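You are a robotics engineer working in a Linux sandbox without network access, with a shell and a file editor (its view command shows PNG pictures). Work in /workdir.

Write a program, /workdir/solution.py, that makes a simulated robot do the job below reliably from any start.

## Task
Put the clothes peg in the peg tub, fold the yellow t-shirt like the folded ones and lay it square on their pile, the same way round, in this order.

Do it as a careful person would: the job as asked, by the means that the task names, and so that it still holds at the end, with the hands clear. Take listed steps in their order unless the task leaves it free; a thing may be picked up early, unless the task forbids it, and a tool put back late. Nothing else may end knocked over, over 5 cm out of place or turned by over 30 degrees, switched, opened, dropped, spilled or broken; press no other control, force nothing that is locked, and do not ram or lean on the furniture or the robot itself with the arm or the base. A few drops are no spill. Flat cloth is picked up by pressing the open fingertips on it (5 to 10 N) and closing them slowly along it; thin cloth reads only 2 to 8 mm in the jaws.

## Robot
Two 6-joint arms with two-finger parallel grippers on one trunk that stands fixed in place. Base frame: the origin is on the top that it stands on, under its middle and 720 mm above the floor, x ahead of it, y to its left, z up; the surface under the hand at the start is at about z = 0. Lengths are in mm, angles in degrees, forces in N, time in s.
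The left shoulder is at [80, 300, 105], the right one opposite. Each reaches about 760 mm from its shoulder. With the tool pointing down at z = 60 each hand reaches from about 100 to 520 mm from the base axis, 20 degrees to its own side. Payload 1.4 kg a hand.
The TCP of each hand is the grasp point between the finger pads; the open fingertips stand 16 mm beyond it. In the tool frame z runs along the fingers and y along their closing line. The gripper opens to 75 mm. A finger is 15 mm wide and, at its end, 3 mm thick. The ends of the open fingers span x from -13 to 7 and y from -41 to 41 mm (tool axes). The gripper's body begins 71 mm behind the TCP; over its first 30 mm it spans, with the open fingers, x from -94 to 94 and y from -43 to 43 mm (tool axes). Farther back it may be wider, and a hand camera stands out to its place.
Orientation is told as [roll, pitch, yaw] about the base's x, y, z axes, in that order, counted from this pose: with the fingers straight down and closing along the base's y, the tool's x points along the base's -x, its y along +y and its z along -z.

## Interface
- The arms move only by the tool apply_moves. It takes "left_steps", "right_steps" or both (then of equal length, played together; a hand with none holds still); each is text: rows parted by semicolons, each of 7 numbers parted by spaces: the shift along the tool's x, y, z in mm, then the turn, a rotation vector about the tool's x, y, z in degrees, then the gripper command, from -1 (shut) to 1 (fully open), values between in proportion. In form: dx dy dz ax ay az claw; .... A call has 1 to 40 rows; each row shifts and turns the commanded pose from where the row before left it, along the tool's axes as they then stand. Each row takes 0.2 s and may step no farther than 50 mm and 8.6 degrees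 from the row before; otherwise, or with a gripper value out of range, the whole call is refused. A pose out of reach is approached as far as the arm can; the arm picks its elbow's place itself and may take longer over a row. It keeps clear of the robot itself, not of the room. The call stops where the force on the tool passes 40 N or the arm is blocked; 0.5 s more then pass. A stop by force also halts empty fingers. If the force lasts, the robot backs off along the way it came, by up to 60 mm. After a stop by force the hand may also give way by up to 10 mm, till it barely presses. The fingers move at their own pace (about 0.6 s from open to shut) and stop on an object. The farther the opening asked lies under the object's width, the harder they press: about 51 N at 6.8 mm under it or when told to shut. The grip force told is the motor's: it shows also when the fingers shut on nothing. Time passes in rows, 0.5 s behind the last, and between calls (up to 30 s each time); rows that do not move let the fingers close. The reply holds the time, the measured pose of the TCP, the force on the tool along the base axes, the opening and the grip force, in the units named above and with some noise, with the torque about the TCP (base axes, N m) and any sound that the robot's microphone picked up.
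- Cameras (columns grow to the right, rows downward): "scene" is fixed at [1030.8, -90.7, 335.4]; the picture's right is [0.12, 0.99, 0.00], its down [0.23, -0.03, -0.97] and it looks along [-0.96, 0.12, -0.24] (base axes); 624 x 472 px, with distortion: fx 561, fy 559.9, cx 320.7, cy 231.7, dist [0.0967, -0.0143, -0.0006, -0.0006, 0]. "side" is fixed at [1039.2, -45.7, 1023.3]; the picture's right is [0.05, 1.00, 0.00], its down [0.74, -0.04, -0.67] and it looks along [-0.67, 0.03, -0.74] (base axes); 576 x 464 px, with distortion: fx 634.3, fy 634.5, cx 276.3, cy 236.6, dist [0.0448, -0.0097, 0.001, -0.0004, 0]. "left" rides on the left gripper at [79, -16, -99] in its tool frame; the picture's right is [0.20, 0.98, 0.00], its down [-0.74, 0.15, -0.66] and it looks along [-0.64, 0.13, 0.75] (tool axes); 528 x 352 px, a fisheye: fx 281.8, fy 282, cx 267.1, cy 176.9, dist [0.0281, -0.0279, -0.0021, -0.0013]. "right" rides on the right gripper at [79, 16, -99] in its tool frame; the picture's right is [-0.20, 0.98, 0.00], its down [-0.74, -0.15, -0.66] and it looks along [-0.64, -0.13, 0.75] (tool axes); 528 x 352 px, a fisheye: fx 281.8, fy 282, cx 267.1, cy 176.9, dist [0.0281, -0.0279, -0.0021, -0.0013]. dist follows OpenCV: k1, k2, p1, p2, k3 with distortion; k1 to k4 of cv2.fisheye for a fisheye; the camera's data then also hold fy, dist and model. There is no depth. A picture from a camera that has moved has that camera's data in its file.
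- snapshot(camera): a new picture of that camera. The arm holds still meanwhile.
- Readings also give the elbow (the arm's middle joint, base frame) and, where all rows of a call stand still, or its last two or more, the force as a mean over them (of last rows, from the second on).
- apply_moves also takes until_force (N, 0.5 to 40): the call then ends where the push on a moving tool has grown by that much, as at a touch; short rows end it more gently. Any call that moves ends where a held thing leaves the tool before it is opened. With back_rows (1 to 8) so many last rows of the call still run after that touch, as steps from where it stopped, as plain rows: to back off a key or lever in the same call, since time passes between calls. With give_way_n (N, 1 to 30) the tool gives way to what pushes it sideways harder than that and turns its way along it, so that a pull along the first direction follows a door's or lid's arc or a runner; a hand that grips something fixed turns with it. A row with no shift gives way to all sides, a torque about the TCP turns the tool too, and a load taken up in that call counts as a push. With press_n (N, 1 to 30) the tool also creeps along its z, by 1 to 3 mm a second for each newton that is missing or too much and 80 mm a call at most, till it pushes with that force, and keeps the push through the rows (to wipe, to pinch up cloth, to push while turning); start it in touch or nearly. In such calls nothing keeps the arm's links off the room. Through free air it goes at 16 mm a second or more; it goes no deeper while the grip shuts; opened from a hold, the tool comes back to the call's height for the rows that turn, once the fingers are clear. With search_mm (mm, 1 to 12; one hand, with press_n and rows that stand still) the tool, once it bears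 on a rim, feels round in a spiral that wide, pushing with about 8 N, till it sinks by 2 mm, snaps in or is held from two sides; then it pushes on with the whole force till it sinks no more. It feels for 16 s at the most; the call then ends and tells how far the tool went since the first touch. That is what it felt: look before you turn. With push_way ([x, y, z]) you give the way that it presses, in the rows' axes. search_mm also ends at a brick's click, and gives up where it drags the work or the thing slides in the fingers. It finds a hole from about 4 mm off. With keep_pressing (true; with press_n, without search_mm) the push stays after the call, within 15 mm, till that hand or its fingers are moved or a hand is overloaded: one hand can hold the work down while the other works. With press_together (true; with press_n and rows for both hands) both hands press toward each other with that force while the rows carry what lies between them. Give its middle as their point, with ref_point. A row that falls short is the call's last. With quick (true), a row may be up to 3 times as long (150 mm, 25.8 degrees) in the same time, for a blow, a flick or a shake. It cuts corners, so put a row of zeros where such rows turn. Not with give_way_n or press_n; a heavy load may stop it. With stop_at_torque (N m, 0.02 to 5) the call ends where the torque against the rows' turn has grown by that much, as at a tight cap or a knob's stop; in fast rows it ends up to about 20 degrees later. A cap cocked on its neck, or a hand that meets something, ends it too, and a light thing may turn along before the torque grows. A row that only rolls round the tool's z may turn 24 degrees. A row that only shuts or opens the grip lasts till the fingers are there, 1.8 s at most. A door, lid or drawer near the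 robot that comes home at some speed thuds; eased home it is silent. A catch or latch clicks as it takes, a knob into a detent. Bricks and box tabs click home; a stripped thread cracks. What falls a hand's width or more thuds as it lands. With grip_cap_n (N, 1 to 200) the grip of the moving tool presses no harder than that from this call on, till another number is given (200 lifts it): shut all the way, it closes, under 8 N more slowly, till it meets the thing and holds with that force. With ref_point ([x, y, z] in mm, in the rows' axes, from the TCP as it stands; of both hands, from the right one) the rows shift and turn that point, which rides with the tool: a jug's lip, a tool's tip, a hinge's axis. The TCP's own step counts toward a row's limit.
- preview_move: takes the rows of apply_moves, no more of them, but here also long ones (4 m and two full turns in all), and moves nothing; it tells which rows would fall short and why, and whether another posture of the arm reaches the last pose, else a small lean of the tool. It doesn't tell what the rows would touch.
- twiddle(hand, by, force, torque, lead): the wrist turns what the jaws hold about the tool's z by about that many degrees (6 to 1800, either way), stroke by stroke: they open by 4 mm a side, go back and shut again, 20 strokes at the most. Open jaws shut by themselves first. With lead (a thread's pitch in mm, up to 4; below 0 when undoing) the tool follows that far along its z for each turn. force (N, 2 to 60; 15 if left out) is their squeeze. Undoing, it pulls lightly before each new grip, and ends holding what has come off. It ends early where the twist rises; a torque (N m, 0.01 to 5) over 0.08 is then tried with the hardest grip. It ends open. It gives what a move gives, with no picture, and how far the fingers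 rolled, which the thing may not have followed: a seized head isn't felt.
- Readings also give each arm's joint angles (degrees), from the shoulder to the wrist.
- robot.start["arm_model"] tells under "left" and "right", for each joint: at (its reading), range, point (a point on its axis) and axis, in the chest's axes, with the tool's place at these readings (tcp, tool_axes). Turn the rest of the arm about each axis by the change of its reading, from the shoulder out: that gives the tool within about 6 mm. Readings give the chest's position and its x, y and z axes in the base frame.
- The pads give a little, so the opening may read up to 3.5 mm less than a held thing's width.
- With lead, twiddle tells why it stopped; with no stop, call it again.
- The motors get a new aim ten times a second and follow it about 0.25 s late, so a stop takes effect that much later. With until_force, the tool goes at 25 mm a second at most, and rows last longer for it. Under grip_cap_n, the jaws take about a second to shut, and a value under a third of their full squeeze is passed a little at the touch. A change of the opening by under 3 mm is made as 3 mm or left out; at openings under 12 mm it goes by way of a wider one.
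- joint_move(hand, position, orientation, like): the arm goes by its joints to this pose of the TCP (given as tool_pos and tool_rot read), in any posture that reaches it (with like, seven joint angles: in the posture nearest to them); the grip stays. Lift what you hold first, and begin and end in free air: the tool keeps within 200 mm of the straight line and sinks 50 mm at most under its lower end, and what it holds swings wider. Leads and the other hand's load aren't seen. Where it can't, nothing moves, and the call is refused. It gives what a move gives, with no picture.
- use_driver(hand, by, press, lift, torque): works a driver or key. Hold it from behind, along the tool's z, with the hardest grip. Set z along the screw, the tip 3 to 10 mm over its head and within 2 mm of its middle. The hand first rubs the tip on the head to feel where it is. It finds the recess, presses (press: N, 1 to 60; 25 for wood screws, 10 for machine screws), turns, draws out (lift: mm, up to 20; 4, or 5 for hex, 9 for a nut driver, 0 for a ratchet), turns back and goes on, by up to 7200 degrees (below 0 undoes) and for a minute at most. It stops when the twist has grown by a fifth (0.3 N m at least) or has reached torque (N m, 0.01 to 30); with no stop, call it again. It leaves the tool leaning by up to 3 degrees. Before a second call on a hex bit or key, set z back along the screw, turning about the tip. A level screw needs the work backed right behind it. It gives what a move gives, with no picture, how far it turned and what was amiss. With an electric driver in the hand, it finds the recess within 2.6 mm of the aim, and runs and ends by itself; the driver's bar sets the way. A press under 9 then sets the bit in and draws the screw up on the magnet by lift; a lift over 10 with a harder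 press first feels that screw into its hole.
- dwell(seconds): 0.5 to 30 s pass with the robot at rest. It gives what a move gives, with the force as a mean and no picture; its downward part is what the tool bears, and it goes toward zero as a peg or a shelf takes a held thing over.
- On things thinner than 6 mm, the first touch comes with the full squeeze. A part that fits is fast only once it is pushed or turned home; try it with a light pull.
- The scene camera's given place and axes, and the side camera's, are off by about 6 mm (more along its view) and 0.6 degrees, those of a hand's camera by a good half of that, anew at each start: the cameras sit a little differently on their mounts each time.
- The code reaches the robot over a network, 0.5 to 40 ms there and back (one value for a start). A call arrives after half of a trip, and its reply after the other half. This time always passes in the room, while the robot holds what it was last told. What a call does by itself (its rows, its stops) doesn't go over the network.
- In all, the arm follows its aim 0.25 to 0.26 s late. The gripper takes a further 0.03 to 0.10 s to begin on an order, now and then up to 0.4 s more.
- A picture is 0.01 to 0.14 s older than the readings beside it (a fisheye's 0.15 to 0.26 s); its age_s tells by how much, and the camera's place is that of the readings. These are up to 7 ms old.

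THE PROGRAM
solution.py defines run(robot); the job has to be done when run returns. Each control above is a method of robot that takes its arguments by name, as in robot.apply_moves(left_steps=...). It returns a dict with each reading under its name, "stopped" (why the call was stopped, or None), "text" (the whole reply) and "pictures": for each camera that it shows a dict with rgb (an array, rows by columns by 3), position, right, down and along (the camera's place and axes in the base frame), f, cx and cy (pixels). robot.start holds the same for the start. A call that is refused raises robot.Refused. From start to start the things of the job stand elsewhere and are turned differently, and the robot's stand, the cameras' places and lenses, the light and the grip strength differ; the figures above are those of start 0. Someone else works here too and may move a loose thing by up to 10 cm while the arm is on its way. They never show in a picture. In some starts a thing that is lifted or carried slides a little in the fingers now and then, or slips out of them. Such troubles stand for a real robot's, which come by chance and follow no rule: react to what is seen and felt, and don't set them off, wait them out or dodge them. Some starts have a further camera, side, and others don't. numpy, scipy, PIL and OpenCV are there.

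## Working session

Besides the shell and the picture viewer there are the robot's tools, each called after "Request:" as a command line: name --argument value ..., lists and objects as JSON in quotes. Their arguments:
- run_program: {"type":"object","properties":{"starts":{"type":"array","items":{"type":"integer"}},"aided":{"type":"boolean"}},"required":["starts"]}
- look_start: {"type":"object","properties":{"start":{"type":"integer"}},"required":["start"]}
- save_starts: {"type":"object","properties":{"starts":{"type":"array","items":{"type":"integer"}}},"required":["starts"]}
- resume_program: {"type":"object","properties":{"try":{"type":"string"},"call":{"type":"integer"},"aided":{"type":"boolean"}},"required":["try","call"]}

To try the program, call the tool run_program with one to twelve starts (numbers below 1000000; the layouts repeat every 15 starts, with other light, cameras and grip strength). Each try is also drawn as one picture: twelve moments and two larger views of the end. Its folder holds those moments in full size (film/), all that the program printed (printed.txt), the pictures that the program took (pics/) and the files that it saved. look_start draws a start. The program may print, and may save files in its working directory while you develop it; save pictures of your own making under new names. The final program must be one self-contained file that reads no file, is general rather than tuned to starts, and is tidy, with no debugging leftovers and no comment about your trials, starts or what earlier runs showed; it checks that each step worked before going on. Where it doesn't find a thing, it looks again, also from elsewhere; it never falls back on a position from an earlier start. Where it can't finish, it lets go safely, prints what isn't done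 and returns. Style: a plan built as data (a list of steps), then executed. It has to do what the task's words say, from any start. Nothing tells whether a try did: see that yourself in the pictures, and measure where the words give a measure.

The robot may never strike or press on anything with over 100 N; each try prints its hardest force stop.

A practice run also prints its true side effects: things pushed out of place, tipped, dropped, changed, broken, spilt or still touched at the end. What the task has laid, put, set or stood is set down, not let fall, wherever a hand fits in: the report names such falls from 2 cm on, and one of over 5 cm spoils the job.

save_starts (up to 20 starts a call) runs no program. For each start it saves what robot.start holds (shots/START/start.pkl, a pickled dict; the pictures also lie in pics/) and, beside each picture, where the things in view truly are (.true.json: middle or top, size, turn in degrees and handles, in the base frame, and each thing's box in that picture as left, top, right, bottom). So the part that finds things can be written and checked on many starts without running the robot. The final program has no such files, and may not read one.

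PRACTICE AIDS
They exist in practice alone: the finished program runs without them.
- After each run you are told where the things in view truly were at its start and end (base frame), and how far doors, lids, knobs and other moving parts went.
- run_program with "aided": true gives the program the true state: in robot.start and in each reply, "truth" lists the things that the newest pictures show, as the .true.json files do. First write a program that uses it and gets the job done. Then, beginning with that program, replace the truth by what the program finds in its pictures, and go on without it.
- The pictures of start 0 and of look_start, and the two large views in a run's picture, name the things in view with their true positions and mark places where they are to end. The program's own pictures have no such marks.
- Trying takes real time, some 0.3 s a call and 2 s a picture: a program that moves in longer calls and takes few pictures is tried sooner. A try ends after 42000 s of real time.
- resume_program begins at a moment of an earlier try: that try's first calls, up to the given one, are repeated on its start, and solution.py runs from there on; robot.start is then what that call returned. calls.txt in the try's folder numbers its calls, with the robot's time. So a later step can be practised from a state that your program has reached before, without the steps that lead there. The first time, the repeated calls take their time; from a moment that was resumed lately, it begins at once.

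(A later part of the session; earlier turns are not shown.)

```bash
cd /workdir; cat dev/src/c_calib.py dev/src/d_vision.py dev/src/e_shirt.py
```

```text
# ---------------------------------------------------------------- self-calibration

def features(picture):
    grey = cv2.createCLAHE(3, (6, 6)).apply(cv2.cvtColor(picture.rgb, cv2.COLOR_RGB2GRAY))
    free = cv2.erode(np.uint8(picture.free), np.ones((21, 21)))
    points, looks = cv2.SIFT_create(1800, contrastThreshold=0.015, enable_precise_upscale=True).detectAndCompute(grey, free)
    pixels = np.array([point.pt for point in points])
    return pixels, np.sqrt(looks / looks.sum(1, keepdims=True)), picture.rays(pixels)


def matches(first, second, baseline):
    """Index pairs of the features that two pictures share."""
    likeness = first[1] @ second[1].T
    planes = np.cross(baseline, first[2])
    planes /= np.linalg.norm(planes, axis=1, keepdims=True)
    likeness[np.abs(np.float32(planes) @ np.float32(second[2]).T) > 0.18] = 0
    i, j, back = np.arange(len(likeness)), likeness.argmax(1), likeness.argmax(0)
    best = likeness[i, j]
    likeness[i, j] = 0
    good = (back[j] == i) & (best > 0.85) & (1 - best < 0.64 * (1 - likeness.max(1)))
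    i, j = i[good], j[good]
    if len(i) < 12:
        return []
    ahead = Rotation.align_vectors([[0, 0, 1]], [first[2][i].mean(0) + second[2][j].mean(0)])[0]
    a, b = ahead.apply(first[2][i]), ahead.apply(second[2][j])
    good = (a[:, 2] > 0.3) & (b[:, 2] > 0.3)
    if good.sum() < 12:
        return []
    a, b = a[good, :2] / a[good, 2:], b[good, :2] / b[good, 2:]
    fits = cv2.findEssentialMat(a, b, np.eye(3), cv2.RANSAC, 0.999, 0.005, 300)[1]
    if fits is None or fits.sum() < 12 or fits.mean() < 0.4:
        return []
    return list(zip(i[good][fits[:, 0] > 0], j[good][fits[:, 0] > 0]))


def sightings(pictures):
    """For each sighting of a spot seen more than once: its picture, spot, ray and whether it looks like the table."""
    found = [features(picture) for picture in pictures]
    parent = {}

    def root(key):
        while parent.setdefault(key, key) != key:
            key = parent[key]
        return key

    for a in range(len(pictures)):
        for b in range(a):
            for i, j in matches(found[a], found[b], pictures[b].position - pictures[a].position):
                parent[root((a, i))] = root((b, j))
    spots = {}
    for key in list(parent):
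        spots.setdefault(root(key), []).append(key)
    spots = [spot for spot in spots.values() if len({view for view, _ in spot}) == len(spot)]
    if len(spots) < 100:
        raise Trouble("the hand cameras see too little to check the arms")
    tops = [table_coloured(picture.rgb) for picture in pictures]
    rows = [(view, index, found[view][2][i], tops[view][tuple(np.int32(found[view][0][i][::-1]))])
            for index, spot in enumerate(spots) for view, i in spot]
    return [np.array(column) for column in zip(*rows)]


def calibrate(arms, pictures):
    """Bundle adjustment: finds the arms' errors from the pictures and puts the pictures' poses right."""
    view, spot, rays, blue = sightings(pictures)
    views, spots, size = len(pictures), spot.max() + 1, len(Arm.SPREAD)
    basis = np.zeros((views, 6, 2, size))
    for index, picture in enumerate(pictures):
        basis[index, :, HANDS.index(picture.hand)] = arms[picture.hand].error_basis(picture.joints, picture.position, True)
    basis = basis.reshape(6 * views, -1)
    gain = basis * np.tile(Arm.SPREAD, 2) ** 2
    prior = np.linalg.inv(gain @ basis.T + np.diag(np.tile([0.6] * 3 + [0.002] * 3, views) ** 2))
    origins = np.array([picture.position for picture in pictures])
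    errors = np.zeros((views, 6))
    blue = np.bincount(spot, blue) > 0.7 * np.bincount(spot)
    on_table = np.zeros(spots, bool)

    def summed(index, count, values):
        total = np.zeros((count, *values.shape[1:]))
        np.add.at(total, index, values)
        return total

    for step in range(40):
        seen = Rotation.from_rotvec(errors[view, 3:]).apply(rays)
        eyes = (origins + errors[:, :3])[view]
        if step in (0, 6, 12):
            across = np.eye(3) - seen[:, :, None] * seen[:, None]
            pull = np.einsum("nij,nj->ni", across, eyes) + 0.002 * (eyes + 900 * seen)
            points = np.linalg.solve(summed(spot, spots, across + 0.002 * np.eye(3)), summed(spot, spots, pull)[..., None])[..., 0]
        if step in (15, 20, 25, 30):
            on_table = blue & (np.abs(points[:, 2]) < (30 if step == 15 else 8)) & (np.abs(points[:, 1]) < 350)
        depth = np.linalg.norm(points[spot] - eyes, axis=1)
        toward = (points[spot] - eyes) / depth[:, None]
        miss = toward - seen
        off = np.linalg.norm(miss, axis=1)
        weight = (off < 0.012 if step > 20 else 1) / (1 + (off / max(0.003, 0.06 * 0.8 ** step)) ** 2) / 0.002 ** 2
        by_point = (np.eye(3) - toward[:, :, None] * toward[:, None]) / depth[:, None, None]
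        slopes = np.concatenate([-by_point, cross_matrix(seen), by_point], 2)
        normal = np.einsum("n,nki,nkj->nij", weight, slopes, slopes)
        push = -np.einsum("n,nki,nk->ni", weight, slopes, miss)
        point_normal, point_push = summed(spot, spots, normal[:, 6:, 6:]), summed(spot, spots, push[:, 6:])
        point_normal += np.eye(3) / (0.3 * np.bincount(spot, depth) / np.bincount(spot))[:, None, None] ** 2
        level = on_table / (1 + (points[:, 2] / 4) ** 2)
        point_normal[:, 2, 2] += level
        point_push[:, 2] -= level * points[:, 2]
        coupling = np.zeros((views, 6, spots, 3))
        coupling[view, :, spot] = normal[:, :6, 6:]
        coupling = coupling.reshape(6 * views, spots, 3)
        loose = np.linalg.inv(point_normal)
        passed = (coupling.transpose(1, 0, 2) @ loose).transpose(1, 0, 2).reshape(6 * views, -1)
        system = prior - passed @ coupling.reshape(6 * views, -1).T
        for index, block in enumerate(summed(view, views, normal[:, :6, :6])):
            system[6 * index:6 * index + 6, 6 * index:6 * index + 6] += block
        change = np.linalg.solve(system, summed(view, views, push[:, :6]).ravel() - prior @ errors.ravel()
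                                 - passed @ point_push.ravel())
        points += np.einsum("nij,nj->ni", loose, point_push - np.einsum("inj,i->nj", coupling, change))
        errors += change.reshape(views, 6)
    if np.mean(off < 0.006) < 0.5:
        raise Trouble("the hand cameras' pictures don't fit together")
    for hand, found in zip(HANDS, (gain.T @ prior @ errors.ravel()).reshape(2, size)):
        arms[hand].errors = arms[hand].errors + found
    for picture, error in zip(pictures, errors):
        picture.correct(error)


# ---------------------------------------------------------------- seeing the table

CELL = 2.0
CORNER = np.array([-80.0, -760.0])
GRID = np.stack(np.meshgrid(np.arange(370), np.arange(830), indexing="ij"), -1) * CELL + CORNER
PEG_HEIGHT, TUB_HEIGHT = 17.0, 50.0


def to_cells(xy):
    return (np.asarray(xy) - CORNER) / CELL


def sample(grid_values, xy):
    cells = np.moveaxis(to_cells(xy), -1, 0)
    return ndimage.map_coordinates(np.float32(grid_values), cells.reshape(2, -1), order=1, mode="nearest").reshape(cells.shape[1:])


def channels(rgb):
    return np.moveaxis(cv2.GaussianBlur(np.float32(rgb), (0, 0), 0.7), -1, 0)


def yellowness(rgb):
    red, green, blue = channels(rgb)
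    return (np.minimum(red, green) - blue) / (np.maximum(red, green) + blue + 20)


def redness(rgb):
    red, green, blue = channels(rgb)
    return (red - green - np.maximum(green - blue, 0)) / (red + green + 20)


def greenness(rgb):
    red, green, blue = channels(rgb)
    return (green - np.maximum(red, blue)) / (green + np.maximum(red, blue) + 20)


def blueness(rgb):
    red, _, blue = channels(rgb)
    return (blue - red) / (blue + red + 20)


def table_coloured(rgb):
    return (blueness(rgb) > 0.14) & (greenness(rgb) < 0.02)


YELLOW, RED, GREEN = (yellowness, 0.13), (redness, 0.04), (greenness, 0.07)


def from_above(picture, values, z=0.0, steepest=0.5, grid=GRID):
    """A picture's values laid on a level, and where that level is in view."""
    points = np.dstack([grid, np.broadcast_to(z, grid.shape[:2])])
    pixels = np.float32(picture.project(points))
    seen = cv2.remap(np.float32(picture.free), pixels, None, cv2.INTER_LINEAR) > 0.99
    seen &= picture.position[2] - z > steepest * np.linalg.norm(points - picture.position, axis=-1)
    return cv2.remap(np.float32(values), pixels, None, cv2.INTER_LINEAR), seen


def filled(corners):
    cells = np.int32(np.round(8 * to_cells(corners)[:, ::-1]))
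    return cv2.fillPoly(np.zeros(GRID.shape[:2], np.uint8), [cells], 1, shift=3) > 0


def hidden_by(box, eye):
    """The part of the table that a box covers, as seen from a place."""
    foot = box.corners(8)
    corners = np.r_[foot, eye[:2] + (foot - eye[:2]) * eye[2] / max(eye[2] - box.top, 20)]
    return filled(cv2.convexHull(np.float32(corners))[:, 0])


def coloured(pictures, colour, z, beside=None):
    """Where a colour lies on a level: some picture shows it and none the bare table. Also where the table is bare."""
    measure, limit = colour
    shown, bare = np.zeros((2, *GRID.shape[:2]), bool)
    for picture in pictures:
        values, seen = from_above(picture, np.dstack([measure(picture.rgb), table_coloured(picture.rgb)]), z)
        if beside:
            seen &= ~hidden_by(beside, picture.position)
        shown |= seen & (values[..., 0] > limit)
        bare |= seen & (values[..., 0] <= limit) & (ndimage.maximum_filter(values[..., 1], 7) > 0.5)
    return shown & ~bare, bare


def disc(radius):
    width = 2 * int(radius / CELL) + 1
    return cv2.getStructuringElement(cv2.MORPH_ELLIPSE, (width, width))


def patches(mask, least):
    """The mask's connected parts of at least this area, holes filled, largest first."""
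    labels, count = ndimage.label(ndimage.binary_fill_holes(mask))
    areas = np.bincount(labels.ravel(), minlength=count + 1)[1:] * CELL ** 2
    return [labels == index + 1 for index in np.argsort(-areas) if areas[index] >= least]


def find_table(pictures):
    """The rectangle that holds the most blue and the least of anything else."""
    votes = np.zeros(GRID.shape[:2])
    for picture in pictures:
        values, seen = from_above(picture, np.dstack([blueness(picture.rgb), yellowness(picture.rgb)]))
        seen &= values[..., 1] < YELLOW[1]
        near = seen & (np.abs(GRID - [260, 0]) < [140, 330]).all(-1) & (values[..., 0] > 0.1)
        if near.sum() > 1000:
            votes += seen * np.clip((values[..., 0] - np.median(values[near, 0])) / 0.03 + 2.1, -1, 1)
    points, votes = GRID[GRID[..., 0] > 150], np.clip(votes, -1, 1)[GRID[..., 0] > 150]

    def reach(values, weights):
        order = np.argsort(values)
        order = order[values[order] > 0]
        total = np.cumsum(weights[order])
        return values[order][total.argmax()]

    def fit(heading):
        x, y = (points @ unit(heading), points @ unit(heading + 90))
        front = reach(x, votes * (np.abs(y) < 350))
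        left, right = (reach(sign * y, votes * (x < front)) for sign in (1, -1))
        box = Box(np.zeros(2), heading, np.array([front + 100, left + right]))
        box.middle = box.point((front - 100) / 2, (left - right) / 2)
        return votes[box.outside(points) < 0].sum(), box

    return max((fit(heading) for heading in np.r_[-6:6.1:0.5]), key=lambda found: found[0])[1]


def find_peg(pictures, table, z=PEG_HEIGHT / 2):
    mask = coloured(pictures, RED, z)[0]
    for patch in patches(cv2.morphologyEx(np.uint8(mask), cv2.MORPH_CLOSE, disc(7)), 400):
        points = GRID[patch]
        along = np.linalg.eigh(np.cov(points.T))[1][:, 1]
        peg = Box(np.zeros(2), bearing(along), np.zeros(2), PEG_HEIGHT)
        local = peg.local(points)
        peg.middle, peg.size = peg.point((local[:, 0].min() + local[:, 0].max()) / 2, local[:, 1].mean()), np.ptp(local, axis=0)
        if 50 < peg.size[0] < 120 and peg.size[1] < 50 and table.outside(peg.middle) < -10:
            return peg
    return None


def find_tub(pictures, table):
    mask = coloured(pictures, GREEN, TUB_HEIGHT)[0] & (table.outside(GRID) < 20)
    for patch in patches(cv2.morphologyEx(np.uint8(mask), cv2.MORPH_OPEN, disc(3)), 2500):
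        tub = Box.round(GRID[patch], TUB_HEIGHT)
        if tub.size.min() > 80 and np.ptp(tub.size) < 20:
            return tub
    return None


def find_piles(pictures, table, top):
    """Rectangles round the large yellow patches, headed away from the robot, with how well they are filled."""
    mask = ndimage.binary_fill_holes(coloured(pictures, YELLOW, top)[0] & (table.outside(GRID) < 10))
    found = []
    for patch in patches(cv2.morphologyEx(np.uint8(mask), cv2.MORPH_OPEN, disc(32)), 10000):
        near = mask & (Box.round(GRID[patch]).outside(GRID) < 15)
        points = GRID[cv2.morphologyEx(np.uint8(near), cv2.MORPH_OPEN, disc(10)) > 0]
        box = Box.round(points, top).facing(0)
        hull = cv2.contourArea(cv2.convexHull(np.float32(points)))
        found.append((hull / box.size.prod(), box, len(points) * CELL ** 2 / box.size.prod()))
    return [item[1:] for item in sorted(found, key=lambda item: -item[0])]


def lies_in(picture, table, box, colour, z):
    """Whether a picture shows a colour in a box, and next to none of it round about."""
    off = box.outside(GRID[coloured([picture], colour, z)[0] & (table.outside(GRID) < -25)])
    return (off < 10).sum() * CELL ** 2 > 300 and (off < 10).sum() > 0.93 * (off < 60).sum()


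def level_of(pictures, box):
    """The height at which two pictures agree best about the print in the middle of a box."""
    grid = box.point(*np.meshgrid(np.r_[-60:100:2.0], np.r_[-70:70:2.0]))
    tints = [blueness(picture.rgb) for picture in pictures]

    def likeness(z):
        (a, seen_a), (b, seen_b) = (from_above(picture, tint, z, grid=grid) for picture, tint in zip(pictures, tints))
        both = seen_a & seen_b
        return np.corrcoef(a[both], b[both])[0, 1] if both.mean() > 0.3 else -1

    return max(np.r_[10:150:1.0], key=likeness)


# ---------------------------------------------------------------- seeing the shirt

# Half of a t-shirt's outline: from the collar's top toward the hem, and out from the middle line.
PATTERN = np.array([[20, 0], [15, 33], [0, 54], [37, 161], [113, 272], [196, 210], [175, 170], [483, 174], [483, 0]], float)
EDGES = ("neck", "neck", "shoulder", "sleeve", "cuff", "armpit", "side", "hem")
TELLING = dict(neck=1.5, shoulder=1.0, sleeve=0.8, cuff=0.6, armpit=0.6, side=0.2, hem=0.15)
LENGTH, HALF_WIDTH = PATTERN[-2]
TOP_EDGE = 296.0  # along the shoulder, from the collar's middle to a sleeve's tip
BADGE = 140.0  # from the collar's top to the badge on the chest


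def pattern_points():
    """Points along the outline, their outward normals, the edges that they lie on and their sides."""
    rows = []
    for start, end, edge in zip(PATTERN, PATTERN[1:], EDGES):
        count = int(np.ceil(norm(end - start) / 12))
        for share in (np.arange(count) + 0.5) / count:
            rows += [((start + share * (end - start)) * [1, side], unit(bearing(end - start) + 90) * [1, side], edge, side)
                     for side in (1, -1)]
    return [np.array(column) for column in zip(*rows)]


POINTS, NORMALS, EDGE_OF, SIDE_OF = pattern_points()
WEIGHTS = np.array([TELLING[edge] for edge in EDGE_OF]) / sum(TELLING[edge] for edge in EDGE_OF)
OUTLINE = np.r_[PATTERN, PATTERN[-2:0:-1] * [1, -1]]


class Cloth:
    """The shirt's silhouette on the table."""

    def __init__(self, pictures, table, pile, z=3.0):
        shown, self.bare = coloured(pictures, YELLOW, z, beside=pile)
        near = np.abs(table.local(GRID)[..., 1]) < table.size[1] / 2
        found = patches(cv2.morphologyEx(np.uint8(shown & near), cv2.MORPH_OPEN, disc(3)), 8000)
        if not found:
            raise Trouble("the t-shirt isn't to be seen")
        self.mask = found[0]
        prints = patches(cv2.morphologyEx(np.uint8(self.mask & self.bare), cv2.MORPH_CLOSE, disc(6)), 1200)
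        self.badge = GRID[prints[0]].mean(0) if prints else None
        self.face = -1 if prints else 1  # 1 where the back is up
        self.depth = ndimage.gaussian_filter(
            CELL * (ndimage.distance_transform_edt(self.mask) - ndimage.distance_transform_edt(~self.mask)), 1.0)
        self.slope = np.gradient(ndimage.gaussian_filter(self.depth, 2.5), CELL)
        cells = max(cv2.findContours(np.uint8(self.mask), cv2.RETR_EXTERNAL, cv2.CHAIN_APPROX_NONE)[0], key=len)[:, 0, ::-1]
        self.rim = cells * CELL + CORNER

    def inward(self, xy):
        slope = np.stack([sample(part, xy) for part in self.slope], -1)
        return slope / (np.linalg.norm(slope, axis=-1, keepdims=True) + 1e-9)

    def nearest(self, xy):
        return self.rim[np.linalg.norm(self.rim - xy, axis=1).argmin()]

    def around(self, xy, radius):
        """The middle of the cloth within a radius."""
        points = GRID[self.mask]
        return points[np.linalg.norm(points - xy, axis=1) < radius].mean(0)

    def outermost(self, toward, slack=12.0):
        """The corner, or the middle of the edge, that lies farthest toward a bearing."""
        reach = self.rim @ unit(toward)
        near = np.linalg.norm(self.rim - self.rim[reach.argmax()], axis=1) < 110
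        chosen = self.rim[near & (reach > reach.max() - slack)]
        return chosen[np.abs((chosen - chosen.mean(0)) @ unit(toward + 90)).argmin()]

    def tips(self):
        """The points where the silhouette sticks out."""
        filling = sample(ndimage.gaussian_filter(np.float32(self.mask), 22 / CELL), self.rim)
        return self.rim[(filling == ndimage.minimum_filter1d(filling, 31, mode="wrap")) & (filling < 0.4)]

    def crossing(self, start, toward, reach=400):
        """Where a line from a point on the cloth leaves it."""
        line = start + np.r_[0:reach:1.0][:, None] * unit(toward)
        return line[np.argmax(np.r_[sample(self.depth, line)[:-1] < 0, True])]

    def top_edge(self):
        """The rim on the robot's side, from its right end to its left end, in steps of a millimetre."""
        ring = ndimage.gaussian_filter1d(self.rim, 2, axis=0, mode="wrap")
        ring = np.roll(ring, -(ring @ unit(-112)).argmax(), 0)
        last = max((ring @ unit(100)).argmax(), 1)
        edge = min(ring[:last + 1], np.r_[ring[:1], ring[:last - 1:-1]], key=lambda part: part[:, 0].mean())
        along = np.r_[0, np.cumsum(np.linalg.norm(np.diff(edge, axis=0), axis=1))]
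        return np.stack([np.interp(np.r_[0:along[-1]], along, column) for column in edge.T], -1)

    def rectangle(self, heading):
        """The rectangle that most of the rim follows."""
        rough = Box.round(self.rim).facing(heading)
        fit = optimize.least_squares(lambda p: Box(p[:2], p[2], p[3:]).outside(self.rim),
                                     np.r_[rough.middle, rough.heading, rough.size], loss="soft_l1", f_scale=4).x
        return Box(fit[:2], fit[2], fit[3:])

    def hem(self):
        """A straight edge as long as the hem, with square corners: a frame at its middle, headed into the cloth."""
        found = []
        for first, second in permutations(self.tips(), 2):
            width = norm(second - first)
            hem = Box((first + second) / 2, wrap(bearing(second - first) - 90), np.array([0, width]))
            edge = np.r_[hem.point(0, np.linspace(-0.5, 0.5, 12) * width), hem.point(np.r_[20:90:15], width / 2),
                         hem.point(np.r_[20:90:15], -width / 2)]
            off = np.abs(sample(self.depth, edge)).mean()
            if 280 < width < 385 and off < 14 and sample(self.depth, hem.point(50, 0)) > 25 and unit(hem.heading)[0] < -0.7:
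                found.append((off, hem))
        return min(found, key=lambda item: item[0])[1] if found else None

    def agreement(self, poses, slack=8.0):
        """For poses (x, y, heading) of the pattern, how well each of its points lies on the silhouette's edge."""
        cos, sin = unit(poses[..., 2:])
        turned = [np.stack([v[:, 0] * cos - v[:, 1] * sin, v[:, 0] * sin + v[:, 1] * cos], -1) for v in (POINTS, NORMALS)]
        points = turned[0] + poses[..., None, :2]
        facing = np.maximum(-(self.inward(points) * turned[1]).sum(-1), 0)
        return facing ** 2 / (1 + (sample(self.depth, points) / slack) ** 2)

    def merit(self, poses, slack=8.0):
        """How well poses of the pattern fit the silhouette and, if it shows, the badge on the chest."""
        merit = self.agreement(poses, slack) @ WEIGHTS
        if self.badge is not None:
            off = np.linalg.norm(poses[..., :2] + BADGE * np.moveaxis(unit(poses[..., 2]), 0, -1) - self.badge, axis=-1)
            merit = merit - 0.3 * np.clip(off / 40 - 1, 0, 1)
        return merit

    def lie(self):
        """The pattern's best pose, as a frame at the collar's top headed to the hem, and how well it fits."""
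        rim = self.rim[::5]
        outward = np.degrees(np.arctan2(*-self.inward(rim).T[::-1]))
        poses = []
        for index in np.flatnonzero(np.isin(EDGE_OF, ("shoulder", "sleeve"))).reshape(-1, 2)[2::5].ravel():
            heading = outward - bearing(NORMALS[index])
            poses.append(np.c_[rim - norm(POINTS[index]) * unit(heading + bearing(POINTS[index])).T, heading])
        poses = np.concatenate(poses)
        found = []
        for pose in poses[np.argsort(-self.merit(poses, 14))[:12]]:
            fit = optimize.minimize(lambda p: -self.merit(p), pose, method="Nelder-Mead", options=dict(
                initial_simplex=pose + np.r_[np.zeros((1, 3)), np.diag([8, 8, 3])], xatol=0.3, fatol=0.002))
            frame = Box(fit.x[:2], wrap(fit.x[2]), np.zeros(2))
            inside = cv2.dilate(np.uint8(filled(frame.point(*OUTLINE.T))), disc(15)) > 0
            found.append((frame, -fit.fun - 0.5 * np.mean(~inside[self.mask])))
        return max(found, key=lambda item: item[1])

    def matched(self, frame, edges, side=None, slack=10.0):
        """How well some edges of the pattern lie on the silhouette's edge, from 0 to 1."""
        chosen = np.isin(EDGE_OF, edges) & (side is None or SIDE_OF == side)
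        return self.agreement(np.r_[frame.middle, frame.heading], slack)[chosen].mean()
```

```bash
cd /workdir; cat dev/src/f_job.py
```

```text
# ---------------------------------------------------------------- the job

SIDE = dict(left=1, right=-1)
# Joint readings, alike for both arms.
LOOK = np.array([-15, -12, 93, 74, 31, 78.0])
ASIDE = np.array([-40, -20, 70, 70, 90, 0.0])
SURVEY = ([-4, 13, 39, 36, 34, -103], [20, 28, 30, 80, 94, -107], [17, 10, 79, 83, 99, -88], [60, -29, 120, 72, 146, -109],
          [52, -36, 84, 59, 124, 110], [-55, -32, 74, 82, 91, 106], [-4, 30, 65, 81, 49, 96], LOOK)
FAST = dict(quick=True, speed=500)
BRISK = dict(quick=True, speed=300)
HELD, FIRM = 0.25, 1.75  # mm between the jaws that tell of cloth, and of a whole ridge of it


@dataclass
class Kind:
    """How a loose thing is told in the pictures."""
    name: str
    find: object
    colour: tuple
    level: float


PEG = Kind("clothes peg", find_peg, RED, PEG_HEIGHT / 2)
TUB = Kind("peg tub", find_tub, GREEN, TUB_HEIGHT)


@dataclass
class Nip:
    """A pinch at an edge: one finger stands on the cloth, the other sweeps the edge up to it."""
    edge: np.ndarray
    inward: float
    heading: float  # of the ridge between the jaws, at right angles to `inward`
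    depth: float = 26.0
    thick: float = 3.0
    z: float = 0.0

    @property
    def opening(self):
        return self.depth + 14


class Robot:
    """What the hands can do, and what they have seen."""

    def __init__(self, robot):
        self.hands = Hands(robot)
        self.table = self.pile = self.tub_home = None
        self.middle = 0.0  # y of the line on which the shirt is folded
        self.pleat = 0.0  # by how much a pleat shortens the shirt

    def go(self, holding=(), **options):
        """Moves the hands named in the options; those in `holding` have to hold cloth after it."""
        ways = {hand: options.pop(hand) for hand in HANDS if hand in options}
        if not self.hands.move(ways, **options):
            raise Trouble(f"a move was cut short ({self.hands.reading['stopped'] or 'out of reach'})")
        if options.get("fine") and not options.get("touching"):
            for hand, listed in ways.items():
                if self.hands.tip(hand)[2] > listed[-1].tip[2] + 12:
                    raise Trouble(f"something is in the way of the {hand} hand")
        for hand in holding:
            if self.hands.opening(hand) < HELD:
                raise Trouble(f"the {hand} hand holds no cloth")

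    def go_both(self, pairs, **options):
        self.go(**dict(zip(HANDS, zip(*pairs))), **options)

    def view(self, hand, spot, height, offset=(0.0, 0.0), **more):
        joints = self.hands.vantage(hand, spot, height, self.table, offset)
        self.go(**{hand: [Way(joints=joints, **more)]}, rest=1, **FAST)
        return self.hands.picture(hand)

    def overlook(self, hands=HANDS):
        turned = {hand: LOOK - [SIDE[hand] * self.middle / 6, 0, 0, 0, 0, 0] for hand in hands}
        self.go(**{hand: [Way(joints=turned[hand], opening=OPEN)] for hand in hands}, rest=1, **FAST)
        return [self.hands.picture(hand) for hand in hands]

    def cloth(self, hands=HANDS, z=3.0):
        return Cloth(self.overlook(hands), self.table, self.pile, z)

    def clearance(self, xy):
        """How much room the tub and the pile leave to the fingers."""
        return np.minimum(self.tub.outside(xy), self.pile.outside(xy) + 10)

    def stance(self, hand, nip):
        """The heading, tilt and lean for a nip that the arm reaches with its elbow well bent."""
        arm, side = self.hands.arms[hand], np.sign(wrap(nip.inward - nip.heading))
        turned, tilt, off = (a.ravel() for a in np.meshgrid(np.r_[-60:61:5.0], np.r_[-20:56:2.5], np.r_[-6:25:3.0]))
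        lean = bearing([nip.opening, nip.thick]) + off
        tools = tool_axes(nip.heading + turned, tilt, side * lean)
        cost = np.abs(turned) + turned ** 2 / 40 + 0.4 * np.abs(tilt) + np.maximum(2.5 * off, -4 * off)
        for z in nip.z, nip.z + 70:
            joints, margin = arm.inverse(at_height(nip.edge, z) - tools @ TIP, tools)
            cost += 30 * np.maximum(MARGIN + 2 - margin, 0) + 4 * np.maximum(42 - joints[:, 2] - arm.crook, 0)
        best = cost.argmin()
        return nip.heading + turned[best], tilt[best], side * lean[best], cost[best]

    def nip(self, force=7.0, **nips):
        """Takes hold of the cloth's edge with one hand or both; gives each hand's heading and tilt."""
        if any(self.clearance(nip.edge) < 35 for nip in nips.values()):
            raise Trouble("the cloth lies too close to the tub or the pile")
        stances = {hand: self.stance(hand, nip)[:3] for hand, nip in nips.items()}

        def ways(*stages):
            listed = {}
            for hand, nip in nips.items():
                tool = tool_axes(*stances[hand])
                inward = unit(stances[hand][0] + 90 * np.sign(wrap(nip.inward - nip.heading)))
                listed[hand] = []
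                for z, opening, more in stages:
                    opening = nip.opening if opening is None else opening
                    xy = nip.edge + inward * (nip.depth - opening / 2 - 2)
                    listed[hand].append(Way(at_height(xy, nip.z + z + dip(tool, opening)), tool, opening, **more))
            return listed

        self.go(**ways((120, None, {}), (75, None, {})), **FAST)
        self.go(**ways((38, None, {})))
        for z in -1, -4, -7:
            self.go(**ways((15, None, {})), fine=True)
            self.go(**ways((z + 2, None, dict(press=force - 1, rows=2)), (z, 12, dict(press=force, rows=3)),
                           (z - 1, 4, dict(press=force))), fine=True, touching=True)
            nips = {hand: replace(nip, edge=nip.edge + 12 * unit(nip.inward))
                    for hand, nip in nips.items() if self.hands.opening(hand) < (FIRM if z > -7 else HELD)}
            if not nips:
                return {hand: stance[:2] for hand, stance in stances.items()}
            self.go(**{hand: [self.hands.shifted(hand, [0, 0, 6], opening=30, rows=2), listed[0]]
                       for hand, listed in ways((35, None, {})).items()}, speed=150)
        raise Trouble(f"the {min(nips)} hand caught no cloth")

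    def let_go(self, hands=HANDS, away=(0.0, 0.0), opening=32.0, up=90.0):
        self.go(**{hand: [Way(opening=opening), self.hands.shifted(hand, at_height(np.multiply(away, [1, SIDE[hand]]), up))]
                   for hand in hands}, **BRISK)

    def recover(self, trouble):
        """Sets down over the table whatever the hands still hold, and lets go."""
        print(f"Trying again: {trouble}.")
        hands, ways = self.hands, {}
        for hand in HANDS:
            tip = hands.tip(hand)
            if HELD < hands.opening(hand) < 30 and tip[2] > 45:
                xy = np.array([np.clip(tip[0], 240, 360), np.clip(tip[1], self.middle - 200, self.middle + 200)])
                ways[hand] = [hands.aloft(hand, xy, z, 0) for z in (max(tip[2], 120), 45)]
        if ways:
            hands.move(ways, **BRISK)
        for hand in HANDS:
            up = max(0, 130 - hands.tip(hand)[2])
            hands.move({hand: [Way(opening=max(45, hands.opening(hand))), hands.shifted(hand, [0, 0, up])]}, grip_cap_n=200)


def look_round(job):
    """Checks the arms against their cameras and finds the table."""
    hands, pictures = job.hands, []
    job.go(**{hand: [hands.shifted(hand, [0, 0, 130])] for hand in HANDS})
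    for joints in SURVEY:
        job.go(left=[Way(joints=joints)], right=[Way(joints=joints)], rest=2, **FAST)
        pictures += [hands.picture(hand) for hand in HANDS]
    calibrate(hands.arms, pictures)
    job.table = find_table(pictures)
    job.pictures = pictures


def look_at_pile(job, rough):
    """The top of the pile, if a closer look shows a rectangle there."""
    spot = at_height(rough.middle, rough.top)
    pictures = [job.view("left", spot, 380, offset) for offset in ((90, -150), (0, 0))]
    calibrate(job.hands.arms, job.pictures + pictures)
    for pile, fill in find_piles(pictures, job.table, level_of(pictures, rough)):
        if fill > 0.8 and norm(pile.middle - rough.middle) < 130:
            return pile
    return None


def clear_line(job):
    """The y about which the spread shirt, and the fingers at its sleeve, clear the pile."""
    outline = np.minimum(POINTS, [LENGTH, 215]) * [-1, 1] + [min(540, front(job) + 30), 0]
    return next((y for y in np.r_[0:-200:-10.0] if job.pile.outside(outline + [0, y]).min() > 45), -200.0)


def find_the_pile(job):
    for rough, _ in find_piles(job.pictures, job.table, 40.0):
        job.pile = look_at_pile(job, rough)
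        if job.pile:
            job.middle = clear_line(job)
            job.go(left=[Way(joints=LOOK)], **FAST)
            return
    raise Trouble("the pile of folded t-shirts isn't to be seen")


def spot(job, kind, rough):
    """Looks at a thing from above, first where it is thought to be, then over the rest of the table."""
    spots = [] if rough is None else [(rough.middle, 280)]
    for xy, height in spots + [((300, y), 450) for y in (-200, -400, 0)]:
        found = kind.find([job.view("right", at_height(xy, 0), height)], job.table)
        if found and norm(found.middle - xy) > 45:
            found = kind.find([job.view("right", at_height(found.middle, 0), 280)], job.table)
        if found:
            return found
    raise Trouble(f"the {kind.name} isn't to be seen")


def hover(job, kind, thing, ways):
    """Brings the right hand over a thing, and follows it if it has been moved meanwhile; gives its place."""
    for _ in range(4):
        job.go(right=ways(thing), rest=1, **FAST)
        if lies_in(job.hands.picture("right"), job.table, thing, kind.colour, kind.level):
            return thing
        thing = spot(job, kind, thing)
    raise Trouble(f"the {kind.name} isn't where it was seen")


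def handy(job, hand, xy, heading, period):
    """The heading, of those that are as good, that suits the wrist best."""
    azimuth = job.hands.arms[hand].azimuth(xy)
    return azimuth + wrap(heading - azimuth, period)


def in_tub(peg, tub):
    return peg is not None and tub.outside(peg.middle) < -15


def put_peg_in_tub(job):
    hands = job.hands

    def over(box, period, z, opening=None):
        tool = tool_axes(handy(job, "right", box.middle, box.heading, period))
        tool = hands.arms["right"].within_reach(at_height(box.middle, 60), tool)[1]
        return Way(at_height(box.middle, z + dip(tool, 45)), tool, opening)

    job.go(right=[Way(opening=OPEN)], grip_cap_n=200)
    tub = spot(job, TUB, find_tub(job.pictures, job.table))
    peg = spot(job, PEG, find_peg(job.pictures, job.table))
    if not in_tub(peg, tub):
        peg = hover(job, PEG, peg, lambda peg: [over(peg, 180, z, 60) for z in (130, 65)])
        job.go(right=[over(peg, 180, 35)])
        job.go(right=[over(peg, 180, 3)], fine=True, speed=120)
        job.go(right=[Way(opening=0)], grip_cap_n=15, touching=True)
        job.go(right=[hands.shifted("right", [0, 0, 110])])
        tub = hover(job, TUB, spot(job, TUB, tub), lambda tub: [over(tub, 90, 120)])
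        if hands.opening("right") < 4:
            raise Trouble("the clothes peg isn't in the hand")
        job.go(right=[over(tub, 90, 75)])
        job.go(right=[over(tub, 90, 8)], fine=True, speed=120)
        job.go(right=[Way(opening=42), over(tub, 90, 110), Way(opening=OPEN)], grip_cap_n=200)
    check_peg(job, tub)


def check_peg(job, tub):
    job.tub = spot(job, TUB, tub)
    if not in_tub(find_peg([job.hands.picture("right")], job.table), job.tub):
        raise Trouble("the clothes peg isn't in the tub")


def carry_tub(job, goal):
    """Carries the tub by a wall, and sets it down on a goal."""
    hands, hand, tub = job.hands, "right", job.tub
    goal, arm = goal.facing(tub.heading), hands.arms[hand]

    def grip(box, wall, flip, z, **more):
        return way(box.middle + (tub.size.mean() / 2 - 2) * unit(box.heading + wall), z, box.heading + wall + flip, **more)

    def ease(choice):
        ways = [grip(box, *choice, 45) for box in (tub, goal)]
        joints, margin = arm.inverse(np.array([w.tip - w.tool @ TIP for w in ways]), np.array([w.tool for w in ways]))
        return min(margin.min(), 25) - np.abs(joints[:, 5]).max() / 20

    choice = max(((wall, flip) for wall in (0, 90, 180, 270) for flip in (90, -90)), key=ease)
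    tub = hover(job, TUB, tub, lambda found: [grip(found.facing(tub.heading), *choice, 125, opening=36)]).facing(tub.heading)
    job.go(**{hand: [grip(tub, *choice, 75)]})
    job.go(**{hand: [grip(tub, *choice, 28)]}, fine=True, speed=120)
    job.go(**{hand: [Way(opening=0)]}, grip_cap_n=25, touching=True)
    if hands.opening(hand) < HELD:
        raise Trouble("the peg tub isn't in the hand")
    job.go(**{hand: [grip(tub, *choice, 42), grip(goal, *choice, 42)]}, speed=150)
    job.go(**{hand: [grip(goal, *choice, 27)]}, speed=80, fine=True, touching=True)
    job.go(**{hand: [Way(opening=30), grip(goal, *choice, 130), Way(opening=OPEN)]}, grip_cap_n=200)
    check_peg(job, goal)
    if norm(job.tub.middle - goal.middle) > 20 or abs(wrap(job.tub.heading - goal.heading, 90)) > 15:
        raise Trouble("the peg tub doesn't stand where it should")


def make_room(job):
    """Sets the tub aside, in the table's front right corner."""
    corner = replace(job.table, middle=job.table.corners(-62)[1])
    job.tub_home = job.tub_home or job.tub
    if norm(job.tub.middle - corner.middle) > 25:
        carry_tub(job, corner)


def put_tub_back(job):
    job.tub = spot(job, TUB, job.tub)
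    if norm(job.tub.middle - job.tub_home.middle) > 15 or abs(wrap(job.tub.heading - job.tub_home.heading, 90)) > 10:
        carry_tub(job, job.tub_home)
```

```bash
cd /workdir; cat dev/src/g_spread.py dev/src/h_fold.py dev/src/i_pile.py
```

```text
# ---------------------------------------------------------------- spreading the shirt

HEM_X = 55.0  # the hem lies no nearer to the robot
OVERHANG = 30.0  # the collar lies no farther beyond the table's edge


def front(job, y=0.0):
    """The x of the table's front edge."""
    return np.interp(y, *job.table.corners()[1:3].T[::-1])


def pile_edge(job):
    """The y at which the pile begins."""
    return job.pile.corners()[:, 1].min()


def other(hand):
    return HANDS[1 - HANDS.index(hand)]


def cramped(job, xy):
    """By how much the tub, the pile and the table's edge leave too little room for a nip at some points."""
    return np.maximum(45 - job.clearance(xy), 0) + np.maximum(xy[:, 0] + 25 - front(job, xy[:, 1]), 0)


def corner_nip(job, hand, cloth, corner, depth=38.0):
    corner = cloth.rim[(np.linalg.norm(cloth.rim - corner, axis=1) + 10 * cramped(job, cloth.rim)).argmin()]
    inward = bearing(cloth.around(corner, 55) - corner)
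    return Nip(corner, inward, handy(job, hand, corner, inward + 90, 180), depth)


def take_up(job, **nips):
    """Nips the shirt and lifts it a little."""
    hands, stances = job.hands, job.nip(**nips)
    job.go(**{hand: [hands.aloft(hand, hands.tip(hand), 120, stances[hand][0])] for hand in nips}, holding=nips, **BRISK)


def fetch_corner(job, hand, cloth, corner):
    """One hand draws a corner to where the other one reaches it."""
    hands, goal = job.hands, np.array([min(390, front(job) - 70), job.middle / 2 - SIDE[hand] * 60])
    take_up(job, **{hand: corner_nip(job, hand, cloth, corner)})
    path = (goal + [-30, SIDE[hand] * 110], 170), (goal, 20)
    job.go(**{hand: [hands.aloft(hand, xy, z, hands.heading(hand)) for xy, z in path]}, holding=[hand], **BRISK)
    job.let_go([hand], away=(0, -20), opening=45)
    cloth = job.cloth()
    tips = cloth.tips()
    return cloth, tips[np.linalg.norm(tips - goal, axis=1).argmin()]


def take_far_end(job, holder):
    """One hand draws the shirt out into a band; the other one takes the band's end."""
    hands, side, taker = job.hands, SIDE[holder], other(holder)
    x, first = min(310, front(job) - 140), min(job.middle / 4 - side * 130, pile_edge(job) - 110)
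    last = min(290, pile_edge(job)) if side > 0 else first - 390
    path = (first + side * 70, 380), (first, 590), (first + side * 80, 520), (last, 600 - 0.9 * abs(last - first))
    job.go(**{holder: [hands.aloft(holder, (x, y), z, -side * 30) for y, z in path]}, holding=[holder], **BRISK)
    pictures = []
    for y in first + side * np.array([50, 220]):
        pictures.append(job.view(taker, np.array([x, y, 0]), 380, (0, -side * 50)))
        if patches(coloured(pictures, YELLOW, 3.0, job.pile)[0], 15000):
            break
    band = Cloth(pictures, job.table, job.pile)
    take_up(job, **{taker: corner_nip(job, taker, band, band.outermost(-side * 115), 30)})


def level_pair(job, x, y, z, span, heading=0.0):
    return tuple(job.hands.aloft(hand, (x, y + side * span / 2), z, -side * heading) for hand, side in SIDE.items())


def stretch(job, x, y, z, heading, step, give):
    """Draws the hands apart till the cloth holds them back; gives the span at which it is just taut."""
    hands = job.hands
    span = min(norm(hands.tip("left") - hands.tip("right")), 440)
    job.go_both([level_pair(job, 380, y, 320, span - 20, heading), level_pair(job, x, y, z, span - 10, heading)], holding=HANDS, **BRISK)
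    for span in np.r_[span + step:640:step]:
        job.go_both([level_pair(job, x, y, z, span, heading)], holding=HANDS, touching=True, speed=150)
        got = norm(hands.tip("left") - hands.tip("right"))
        if span - got > give:
            break
    return got - give / 3


def nearest_x(job, y, span, clear):
    """How near to the robot a pair of hands can come."""
    base = job.hands.arms["left"].base
    aside = min(abs(base[1] - span / 2 - side * y) for side in (1, -1))
    return max(base[0] + np.sqrt(max(clear ** 2 - aside ** 2, 0)), HEM_X + 15)


def draw_on(job, y, span, length, end, far, headings, dragged):
    """Hangs the shirt beyond the table's front edge and draws it on, till the hands are at x = `end`.

    Its lower end, `length` under the hands, comes to lie at x = `far`; what is then over is laid in a pleat."""
    start, slack = min(555, front(job) + 20), end + length - far
    xs = np.linspace(start - 100, end, 5)
    path = [(start, length + 55), (start, start + length - far - dragged),
            *zip(xs, np.maximum(xs + length - far - (dragged - 25) * np.linspace(0.8, 0, 5), 14))]
    if slack > 50 and headings[1]:
        path[-1:] = (end + 10, slack + 15), (end + 25 + slack / 2, 20 + slack / 2)
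    job.go_both([level_pair(job, x, y, z, span, np.interp(x, [end + 85, start], headings[::-1])) for x, z in path + [(end, 14)]],
                holding=HANDS, quick=True, speed=220)


def ends_line(job):
    """The y about which a shirt that is held by two ends clears the pile."""
    return min(25, pile_edge(job) - 305)


def lay_by_ends(job, span, holder):
    """Lays down the shirt that hangs by two ends; if these lie too close together, `holder` takes another one first."""
    y = ends_line(job)
    if span < 460:
        job.go(**{holder: [Way(opening=OPEN), Way(), Way(joints=ASIDE)]}, **FAST)
        take_far_end(job, other(holder))
        span = stretch(job, 350, y, 420, 0, 30, 26)
    draw_on(job, y, span, 370, nearest_x(job, y, span, 185), front(job) - 50, (0, 0), 25)
    job.let_go(away=(-5, 5), opening=36)
    return "ends"


def lay_from_heap(job, cloth, holder):
    """One hand takes the corner farthest to the right, and the other one the end that then trails."""
    corner = cloth.outermost(-90, 1)
    if job.hands.arms[holder].radius(corner) > 540:
        cloth, corner = fetch_corner(job, other(holder), cloth, corner)
    job.go(**{other(holder): [Way(joints=ASIDE)]}, **FAST)
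    take_up(job, **{holder: corner_nip(job, holder, cloth, corner)})
    take_far_end(job, holder)
    return lay_by_ends(job, stretch(job, 350, ends_line(job), 420, 0, 30, 26), holder)


def lay_by_corners(job, cloth, corners):
    """Takes the shirt by two corners; their span tells whether they are the hem's."""
    corners = sorted(corners, key=lambda xy: -xy[1])
    take_up(job, **{hand: corner_nip(job, hand, cloth, corner, 34) for hand, corner in zip(HANDS, corners)})
    span = stretch(job, 350, ends_line(job), 420, 0, 30, 26)
    return lay_by_hem(job) if 285 < span < 365 else lay_by_ends(job, span, "left")


def lay_by_hem(job):
    """Lays down the shirt that hangs by its hem, with the collar away from the robot, and folds the corners in."""
    hands = job.hands
    span = stretch(job, min(555, front(job) + 20), job.middle, LENGTH + 35, 95, 15, 15)
    end = nearest_x(job, job.middle, span, 135)
    job.pleat = max(end + LENGTH - 15 - front(job, job.middle) - OVERHANG, 0)
    draw_on(job, job.middle, span, LENGTH - 15, end, end + LENGTH - 15 - job.pleat, (95, 150), 110)
    middle = (hands.tip("left") + hands.tip("right"))[:2] / 2
    job.shirt = Box(middle - [15, 0], 0.0, np.zeros(2))
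    for hand in HANDS:
        turn_in_corner(job, hand, span / 2)
    return "hem"


def turn_in_corner(job, hand, out):
    """A hand takes the corner that it holds over the crease, slantwise, so as not to pull at the sleeve."""
    radius, side = out - CREASE, SIDE[hand]

    def at(angle, z, beyond=0.0, **more):
        share = angle / 180
        along, across = 15 + 22 * share, CREASE + radius * unit(angle)[0] - beyond
        return Way(at_height(job.shirt.point(along, side * across), z),
                   swung(swung(tool_axes(-side * (150 + 25 * share)), -side * 90, 25 * share), 180, 15 * share), **more)

    job.go(**{hand: [at(45, 12 + 0.55 * radius), at(90, 12 + 0.85 * radius), at(135, 16 + 0.55 * radius), at(180, 22)]},
           holding=[hand], speed=150)
    job.go(**{hand: [at(180, 20, opening=24), at(180, 24, 8), at(180, 85, 5), way((240, side * 190), 190, -side * 120)]}, **BRISK)


def table_end(job, frame):
    """How far the table reaches along the shirt."""
    return (front(job, frame.middle[1]) - frame.middle[0]) / unit(frame.heading)[0]


def lies_spread(job, cloth):
    """Whether the shirt lies at its full width and length, with both shoulders out."""
    frame = job.shirt
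    along, across = frame.local(cloth.rim).T
    last = along[np.abs(across) < 80].max()
    widths = [side * frame.local(cloth.crossing(frame.point(last - down, 0), frame.heading + side * 90))[1]
              for down in (70, 140, 210) for side in (1, -1)]
    return min(widths) > 135 and last > min(LENGTH - job.pleat - 30, table_end(job, frame) - 15)


def loose_corner(cloth, keeper):
    """Of the corners that a lay by two ends has left lying beyond them, the one farthest from the keeper's end."""
    ends = np.array([cloth.outermost(toward, 1) for toward in (-100, 100)])
    tips = [tip for tip in cloth.tips() if tip[0] > ends[:, 0].mean() + 55 and np.linalg.norm(ends - tip, axis=1).min() > 90]
    return max(tips, key=lambda tip: tip @ unit(-SIDE[keeper] * 70), default=None)


def next_lay(job, cloth, laid, keeper):
    if laid == "hem" and cloth.face > 0:
        return lay_by_corners(job, cloth, [cloth.outermost(toward, 1) for toward in (70, -70)])
    if laid == "ends":
        hem, corner = cloth.hem(), loose_corner(cloth, keeper)
        if hem:
            take_up(job, **{hand: corner_nip(job, hand, cloth, hem.point(0, -side * hem.size[1] / 2), 34) for hand, side in SIDE.items()})
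            return lay_by_hem(job)
        if corner is not None:
            return lay_by_corners(job, cloth, [corner, cloth.outermost(SIDE[keeper] * 100, 1)])
    return lay_from_heap(job, cloth, "left" if laid == "hem" else "right")


def spread_shirt(job):
    """A lay by two ends frees the hem; a lay by the hem spreads the rest."""
    laid = None
    for attempt in range(12):
        cloth = job.cloth()
        if laid == "hem" and cloth.face > 0 and lies_spread(job, cloth):
            return
        try:
            laid = next_lay(job, cloth, laid, "left" if attempt % 3 == 0 else "right")
        except Trouble as trouble:
            laid = None
            job.recover(trouble)
    raise Trouble("the t-shirt couldn't be spread out")


# ---------------------------------------------------------------- folding

CREASE = 103.0  # from the shirt's middle line to the creases along it
HALF = 240.0  # from the hem to the crease across the shirt


def follow(job, z=3.0):
    """Looks at the shirt; gives it with its frame, which begins where the hem would lie without the pleat."""
    cloth, frame = job.cloth(z=z), job.shirt
    hem = np.median([frame.local(cloth.crossing(frame.point(HALF, out), frame.heading + 180))[0] for out in (-50, 0, 50)])
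    along, across = frame.local(cloth.rim).T
    last = along[np.abs(across) < 80].max()
    last = last if last < table_end(job, frame) - 8 else max(last, hem + LENGTH - job.pleat)
    return cloth, replace(frame, middle=frame.point(last - LENGTH, 0))


def side_nips(job, cloth, frame, down, *sizes):
    """Nips at both sides of the shirt, so far along it, or else as far as the table reaches."""
    middle = frame.point(min(down, table_end(job, frame) - 20), 0)
    return {hand: Nip(cloth.crossing(middle, frame.heading + side * 90), frame.heading - side * 90, frame.heading, *sizes)
            for hand, side in SIDE.items()}


def fold_inward(job, frame, nips, shift, under, wipe):
    """Takes edges over the creases and a little way down the shirt, and wipes them off on a thickness of cloth."""
    hands = job.hands
    stances = job.nip(**nips)
    starts = {hand: frame.local(hands.tip(hand)) for hand in nips}

    def at(hand, angle, z, arch=0.0, beyond=0.0, **more):
        (heading, tilt), (down, out), side = stances[hand], starts[hand], SIDE[hand]
        radius, share, mirrored = side * out - CREASE, angle / 180, 2 * frame.heading - heading
        xy = frame.point(down + shift * (1 - unit(angle)[0]) / 2, side * (CREASE + radius * unit(angle)[0]))
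        tool = tool_axes(heading + (mirrored - heading) * share, tilt, side * 22 * share * (wipe > 0))
        z += arch * radius + under * share + dip(tool, 8)
        return Way(at_height(xy + beyond * unit(mirrored - side * 90), z), tool, **more)

    job.go(**{hand: [at(hand, 45, 8, 0.55), at(hand, 90, 8, 0.8), at(hand, 135, 8, 0.55), at(hand, 180, 12)] for hand in nips},
           holding=nips, quick=True, speed=160)
    job.go(**{hand: [at(hand, 180, 7), at(hand, 180, 7, 0, wipe / 10, opening=14 if wipe else 24), at(hand, 180, 9, 0, wipe),
                     at(hand, 180, 70, 0, 1.4 * wipe)] for hand in nips}, fine=True, speed=150)


def fold_sleeves(job):
    for hand, side in SIDE.items():
        cloth, frame = follow(job)
        along, out = (frame.local(cloth.rim) * [1, side]).T
        widest = out[along > 270].max()
        short = np.maximum(widest - max(0.37 * (widest - HALF_WIDTH), 6) - out, 0)
        edge = cloth.rim[(np.abs(along - 315) + 8 * short + 20 * cramped(job, cloth.rim)).argmin()]
        inward = frame.heading - side * np.clip(-side * wrap(bearing(cloth.around(edge, 60) - edge) - frame.heading), 60, 125)
        shift = min(8, LENGTH - 140 - frame.local(edge)[0])
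        fold_inward(job, frame, {hand: Nip(edge, inward, inward + side * 90)}, shift, 9, 40)


def fold_in_half(job):
    """Both hands draw the shirt out by its shoulders, and take them over to the hem."""
    cloth, frame = follow(job, 8)
    crease = HALF + max(min(275, front(job) - 150) - frame.point(HALF / 2, 0)[0], job.pleat + 30)
    job.nip(**side_nips(job, cloth, frame, LENGTH - 62, 33, 9))
    tips = np.array([frame.local(job.hands.tip(hand)) for hand in HANDS])
    down = tips[:, 0].mean()
    radius, half = down - HALF, max(np.ptp(tips[:, 1]) / 2 + 6, 72)

    def pair(angle, z, lean, roll, tilt=0.0, wider=0.0, beyond=0.0):
        along = crease + radius * unit(angle)[0] + 12 * angle / 180 - beyond
        middle = tips[:, 1].mean() * (1 - angle / 180)
        return tuple(way(frame.point(along, middle + side * (half + wider)), z, frame.heading, tilt, -side * lean, side * roll)
                     for side in (1, -1))

    first = np.degrees(np.arccos(np.clip((585 - frame.point(crease, 0)[0]) / radius, 0.7, 0.99)))
    arc = [pair(angle, 18 + share * radius, *turned) for angle, share, *turned in (
        (first, 0.8 * unit(first)[1], 22, 8, 35), (50, 0.62, 42, 50, 25), (95, 0.85, 42, 95, 15), (130, 0.62, 40, 122, 5), (160, 0.26, 38, 143))]
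    job.go_both([pair(8, 30, 15, 4, 22, beyond=crease + radius - down - 15), arc[0]], holding=HANDS, speed=150)
    job.go_both([*arc[1:], pair(180, 24, 36, 152)], holding=HANDS, quick=True, speed=170)
    job.go_both([(Way(opening=22),) * 2, pair(180, 32, 34, 150, 0, 22), pair(180, 75, 30, 140, 0, 40),
                 pair(180, 150, 15, 110, 10, 60, -40)], quick=True, speed=200)


# ---------------------------------------------------------------- on to the pile

PACK_HEIGHT = 14.0
TRAIL = 190.0  # a dragged pack swings into line within about this distance


def find_pack(job):
    """The folded shirt's silhouette and its rectangle."""
    cloth = job.cloth(z=PACK_HEIGHT)
    return cloth, cloth.rectangle(0)


def course(job, pack, along, bend):
    """The way of the hand that draws the pack by a point of its left edge, and the pack's places as it trails."""
    grip, share = np.array([along, pack.size[1] / 2 - 25]), np.linspace(0, 1, 25)[:, None]
    start, end = pack.point(*grip), job.pile.point(*grip)
    path, places = start + (end - start) * share + 4 * share * (1 - share) * [bend, 0], [pack]
    for step, point in zip(np.diff(path, axis=0), path[1:]):
        swing = unit(bearing(step) - places[-1].heading - bearing(grip))[1] * norm(step) / TRAIL
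        place = replace(pack, heading=places[-1].heading + np.degrees(swing))
        places.append(replace(place, middle=point - grip @ place.axes))
    return path, places


def lay_on_pile(job, high=55, speed=130):
    """The left hand draws the folded shirt up on to the pile, in the way that makes it arrive square."""
    hands, pile, hand = job.hands, job.pile, "left"
    cloth, pack = find_pack(job)

    def cost(along, bend):
        places = course(job, pack, along, bend)[1]
        gap = min(place.outside(hands.arms[hand].base) for place in places)
        return abs(places[-1].heading - pile.heading) + max(55 - gap, 0) / 2 + (along / 25) ** 2 + (bend / 50) ** 2

    along, bend = min(((along, bend) for along in np.r_[-60:61:4.0] for bend in np.r_[-60:101:10.0]), key=lambda pair: cost(*pair))
    job.go(right=[Way(joints=ASIDE)], **FAST)
    job.nip(8.0, **{hand: Nip(cloth.crossing(pack.point(along, 0), pack.heading + 90), pack.heading - 90, pack.heading, 42, PACK_HEIGHT)})
    path, places = course(job, pack, along, bend)
    off = pack.local(hands.tip(hand)) - pack.local(path[0])
    top, wipe = pile.top + 7, np.clip(-job.table.outside(path[-1]) - 35, 10, 45)

    def at(index, z, beyond=0.0, **more):
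        place = places[index] if index + 1 < len(path) else pile
        return way(path[index] + (off + [0, beyond]) @ place.axes, z, place.heading, 0, -20, **more)

    def height(index):
        return np.interp(norm(path[-1] - path[index]), [0, 110, 190, 270, 400], [top + 24, top + 0.72 * high, top + high, top + high - 10, 45])

    job.go(**{hand: [at(index, height(index)) for index in range(3, 25, 3)]}, holding=[hand], speed=speed)
    job.go(**{hand: [at(24, top + 18), at(24, top + 18, 5, opening=20), at(24, top + 19, wipe), at(24, top + 90, wipe)]}, fine=True, speed=150)
```

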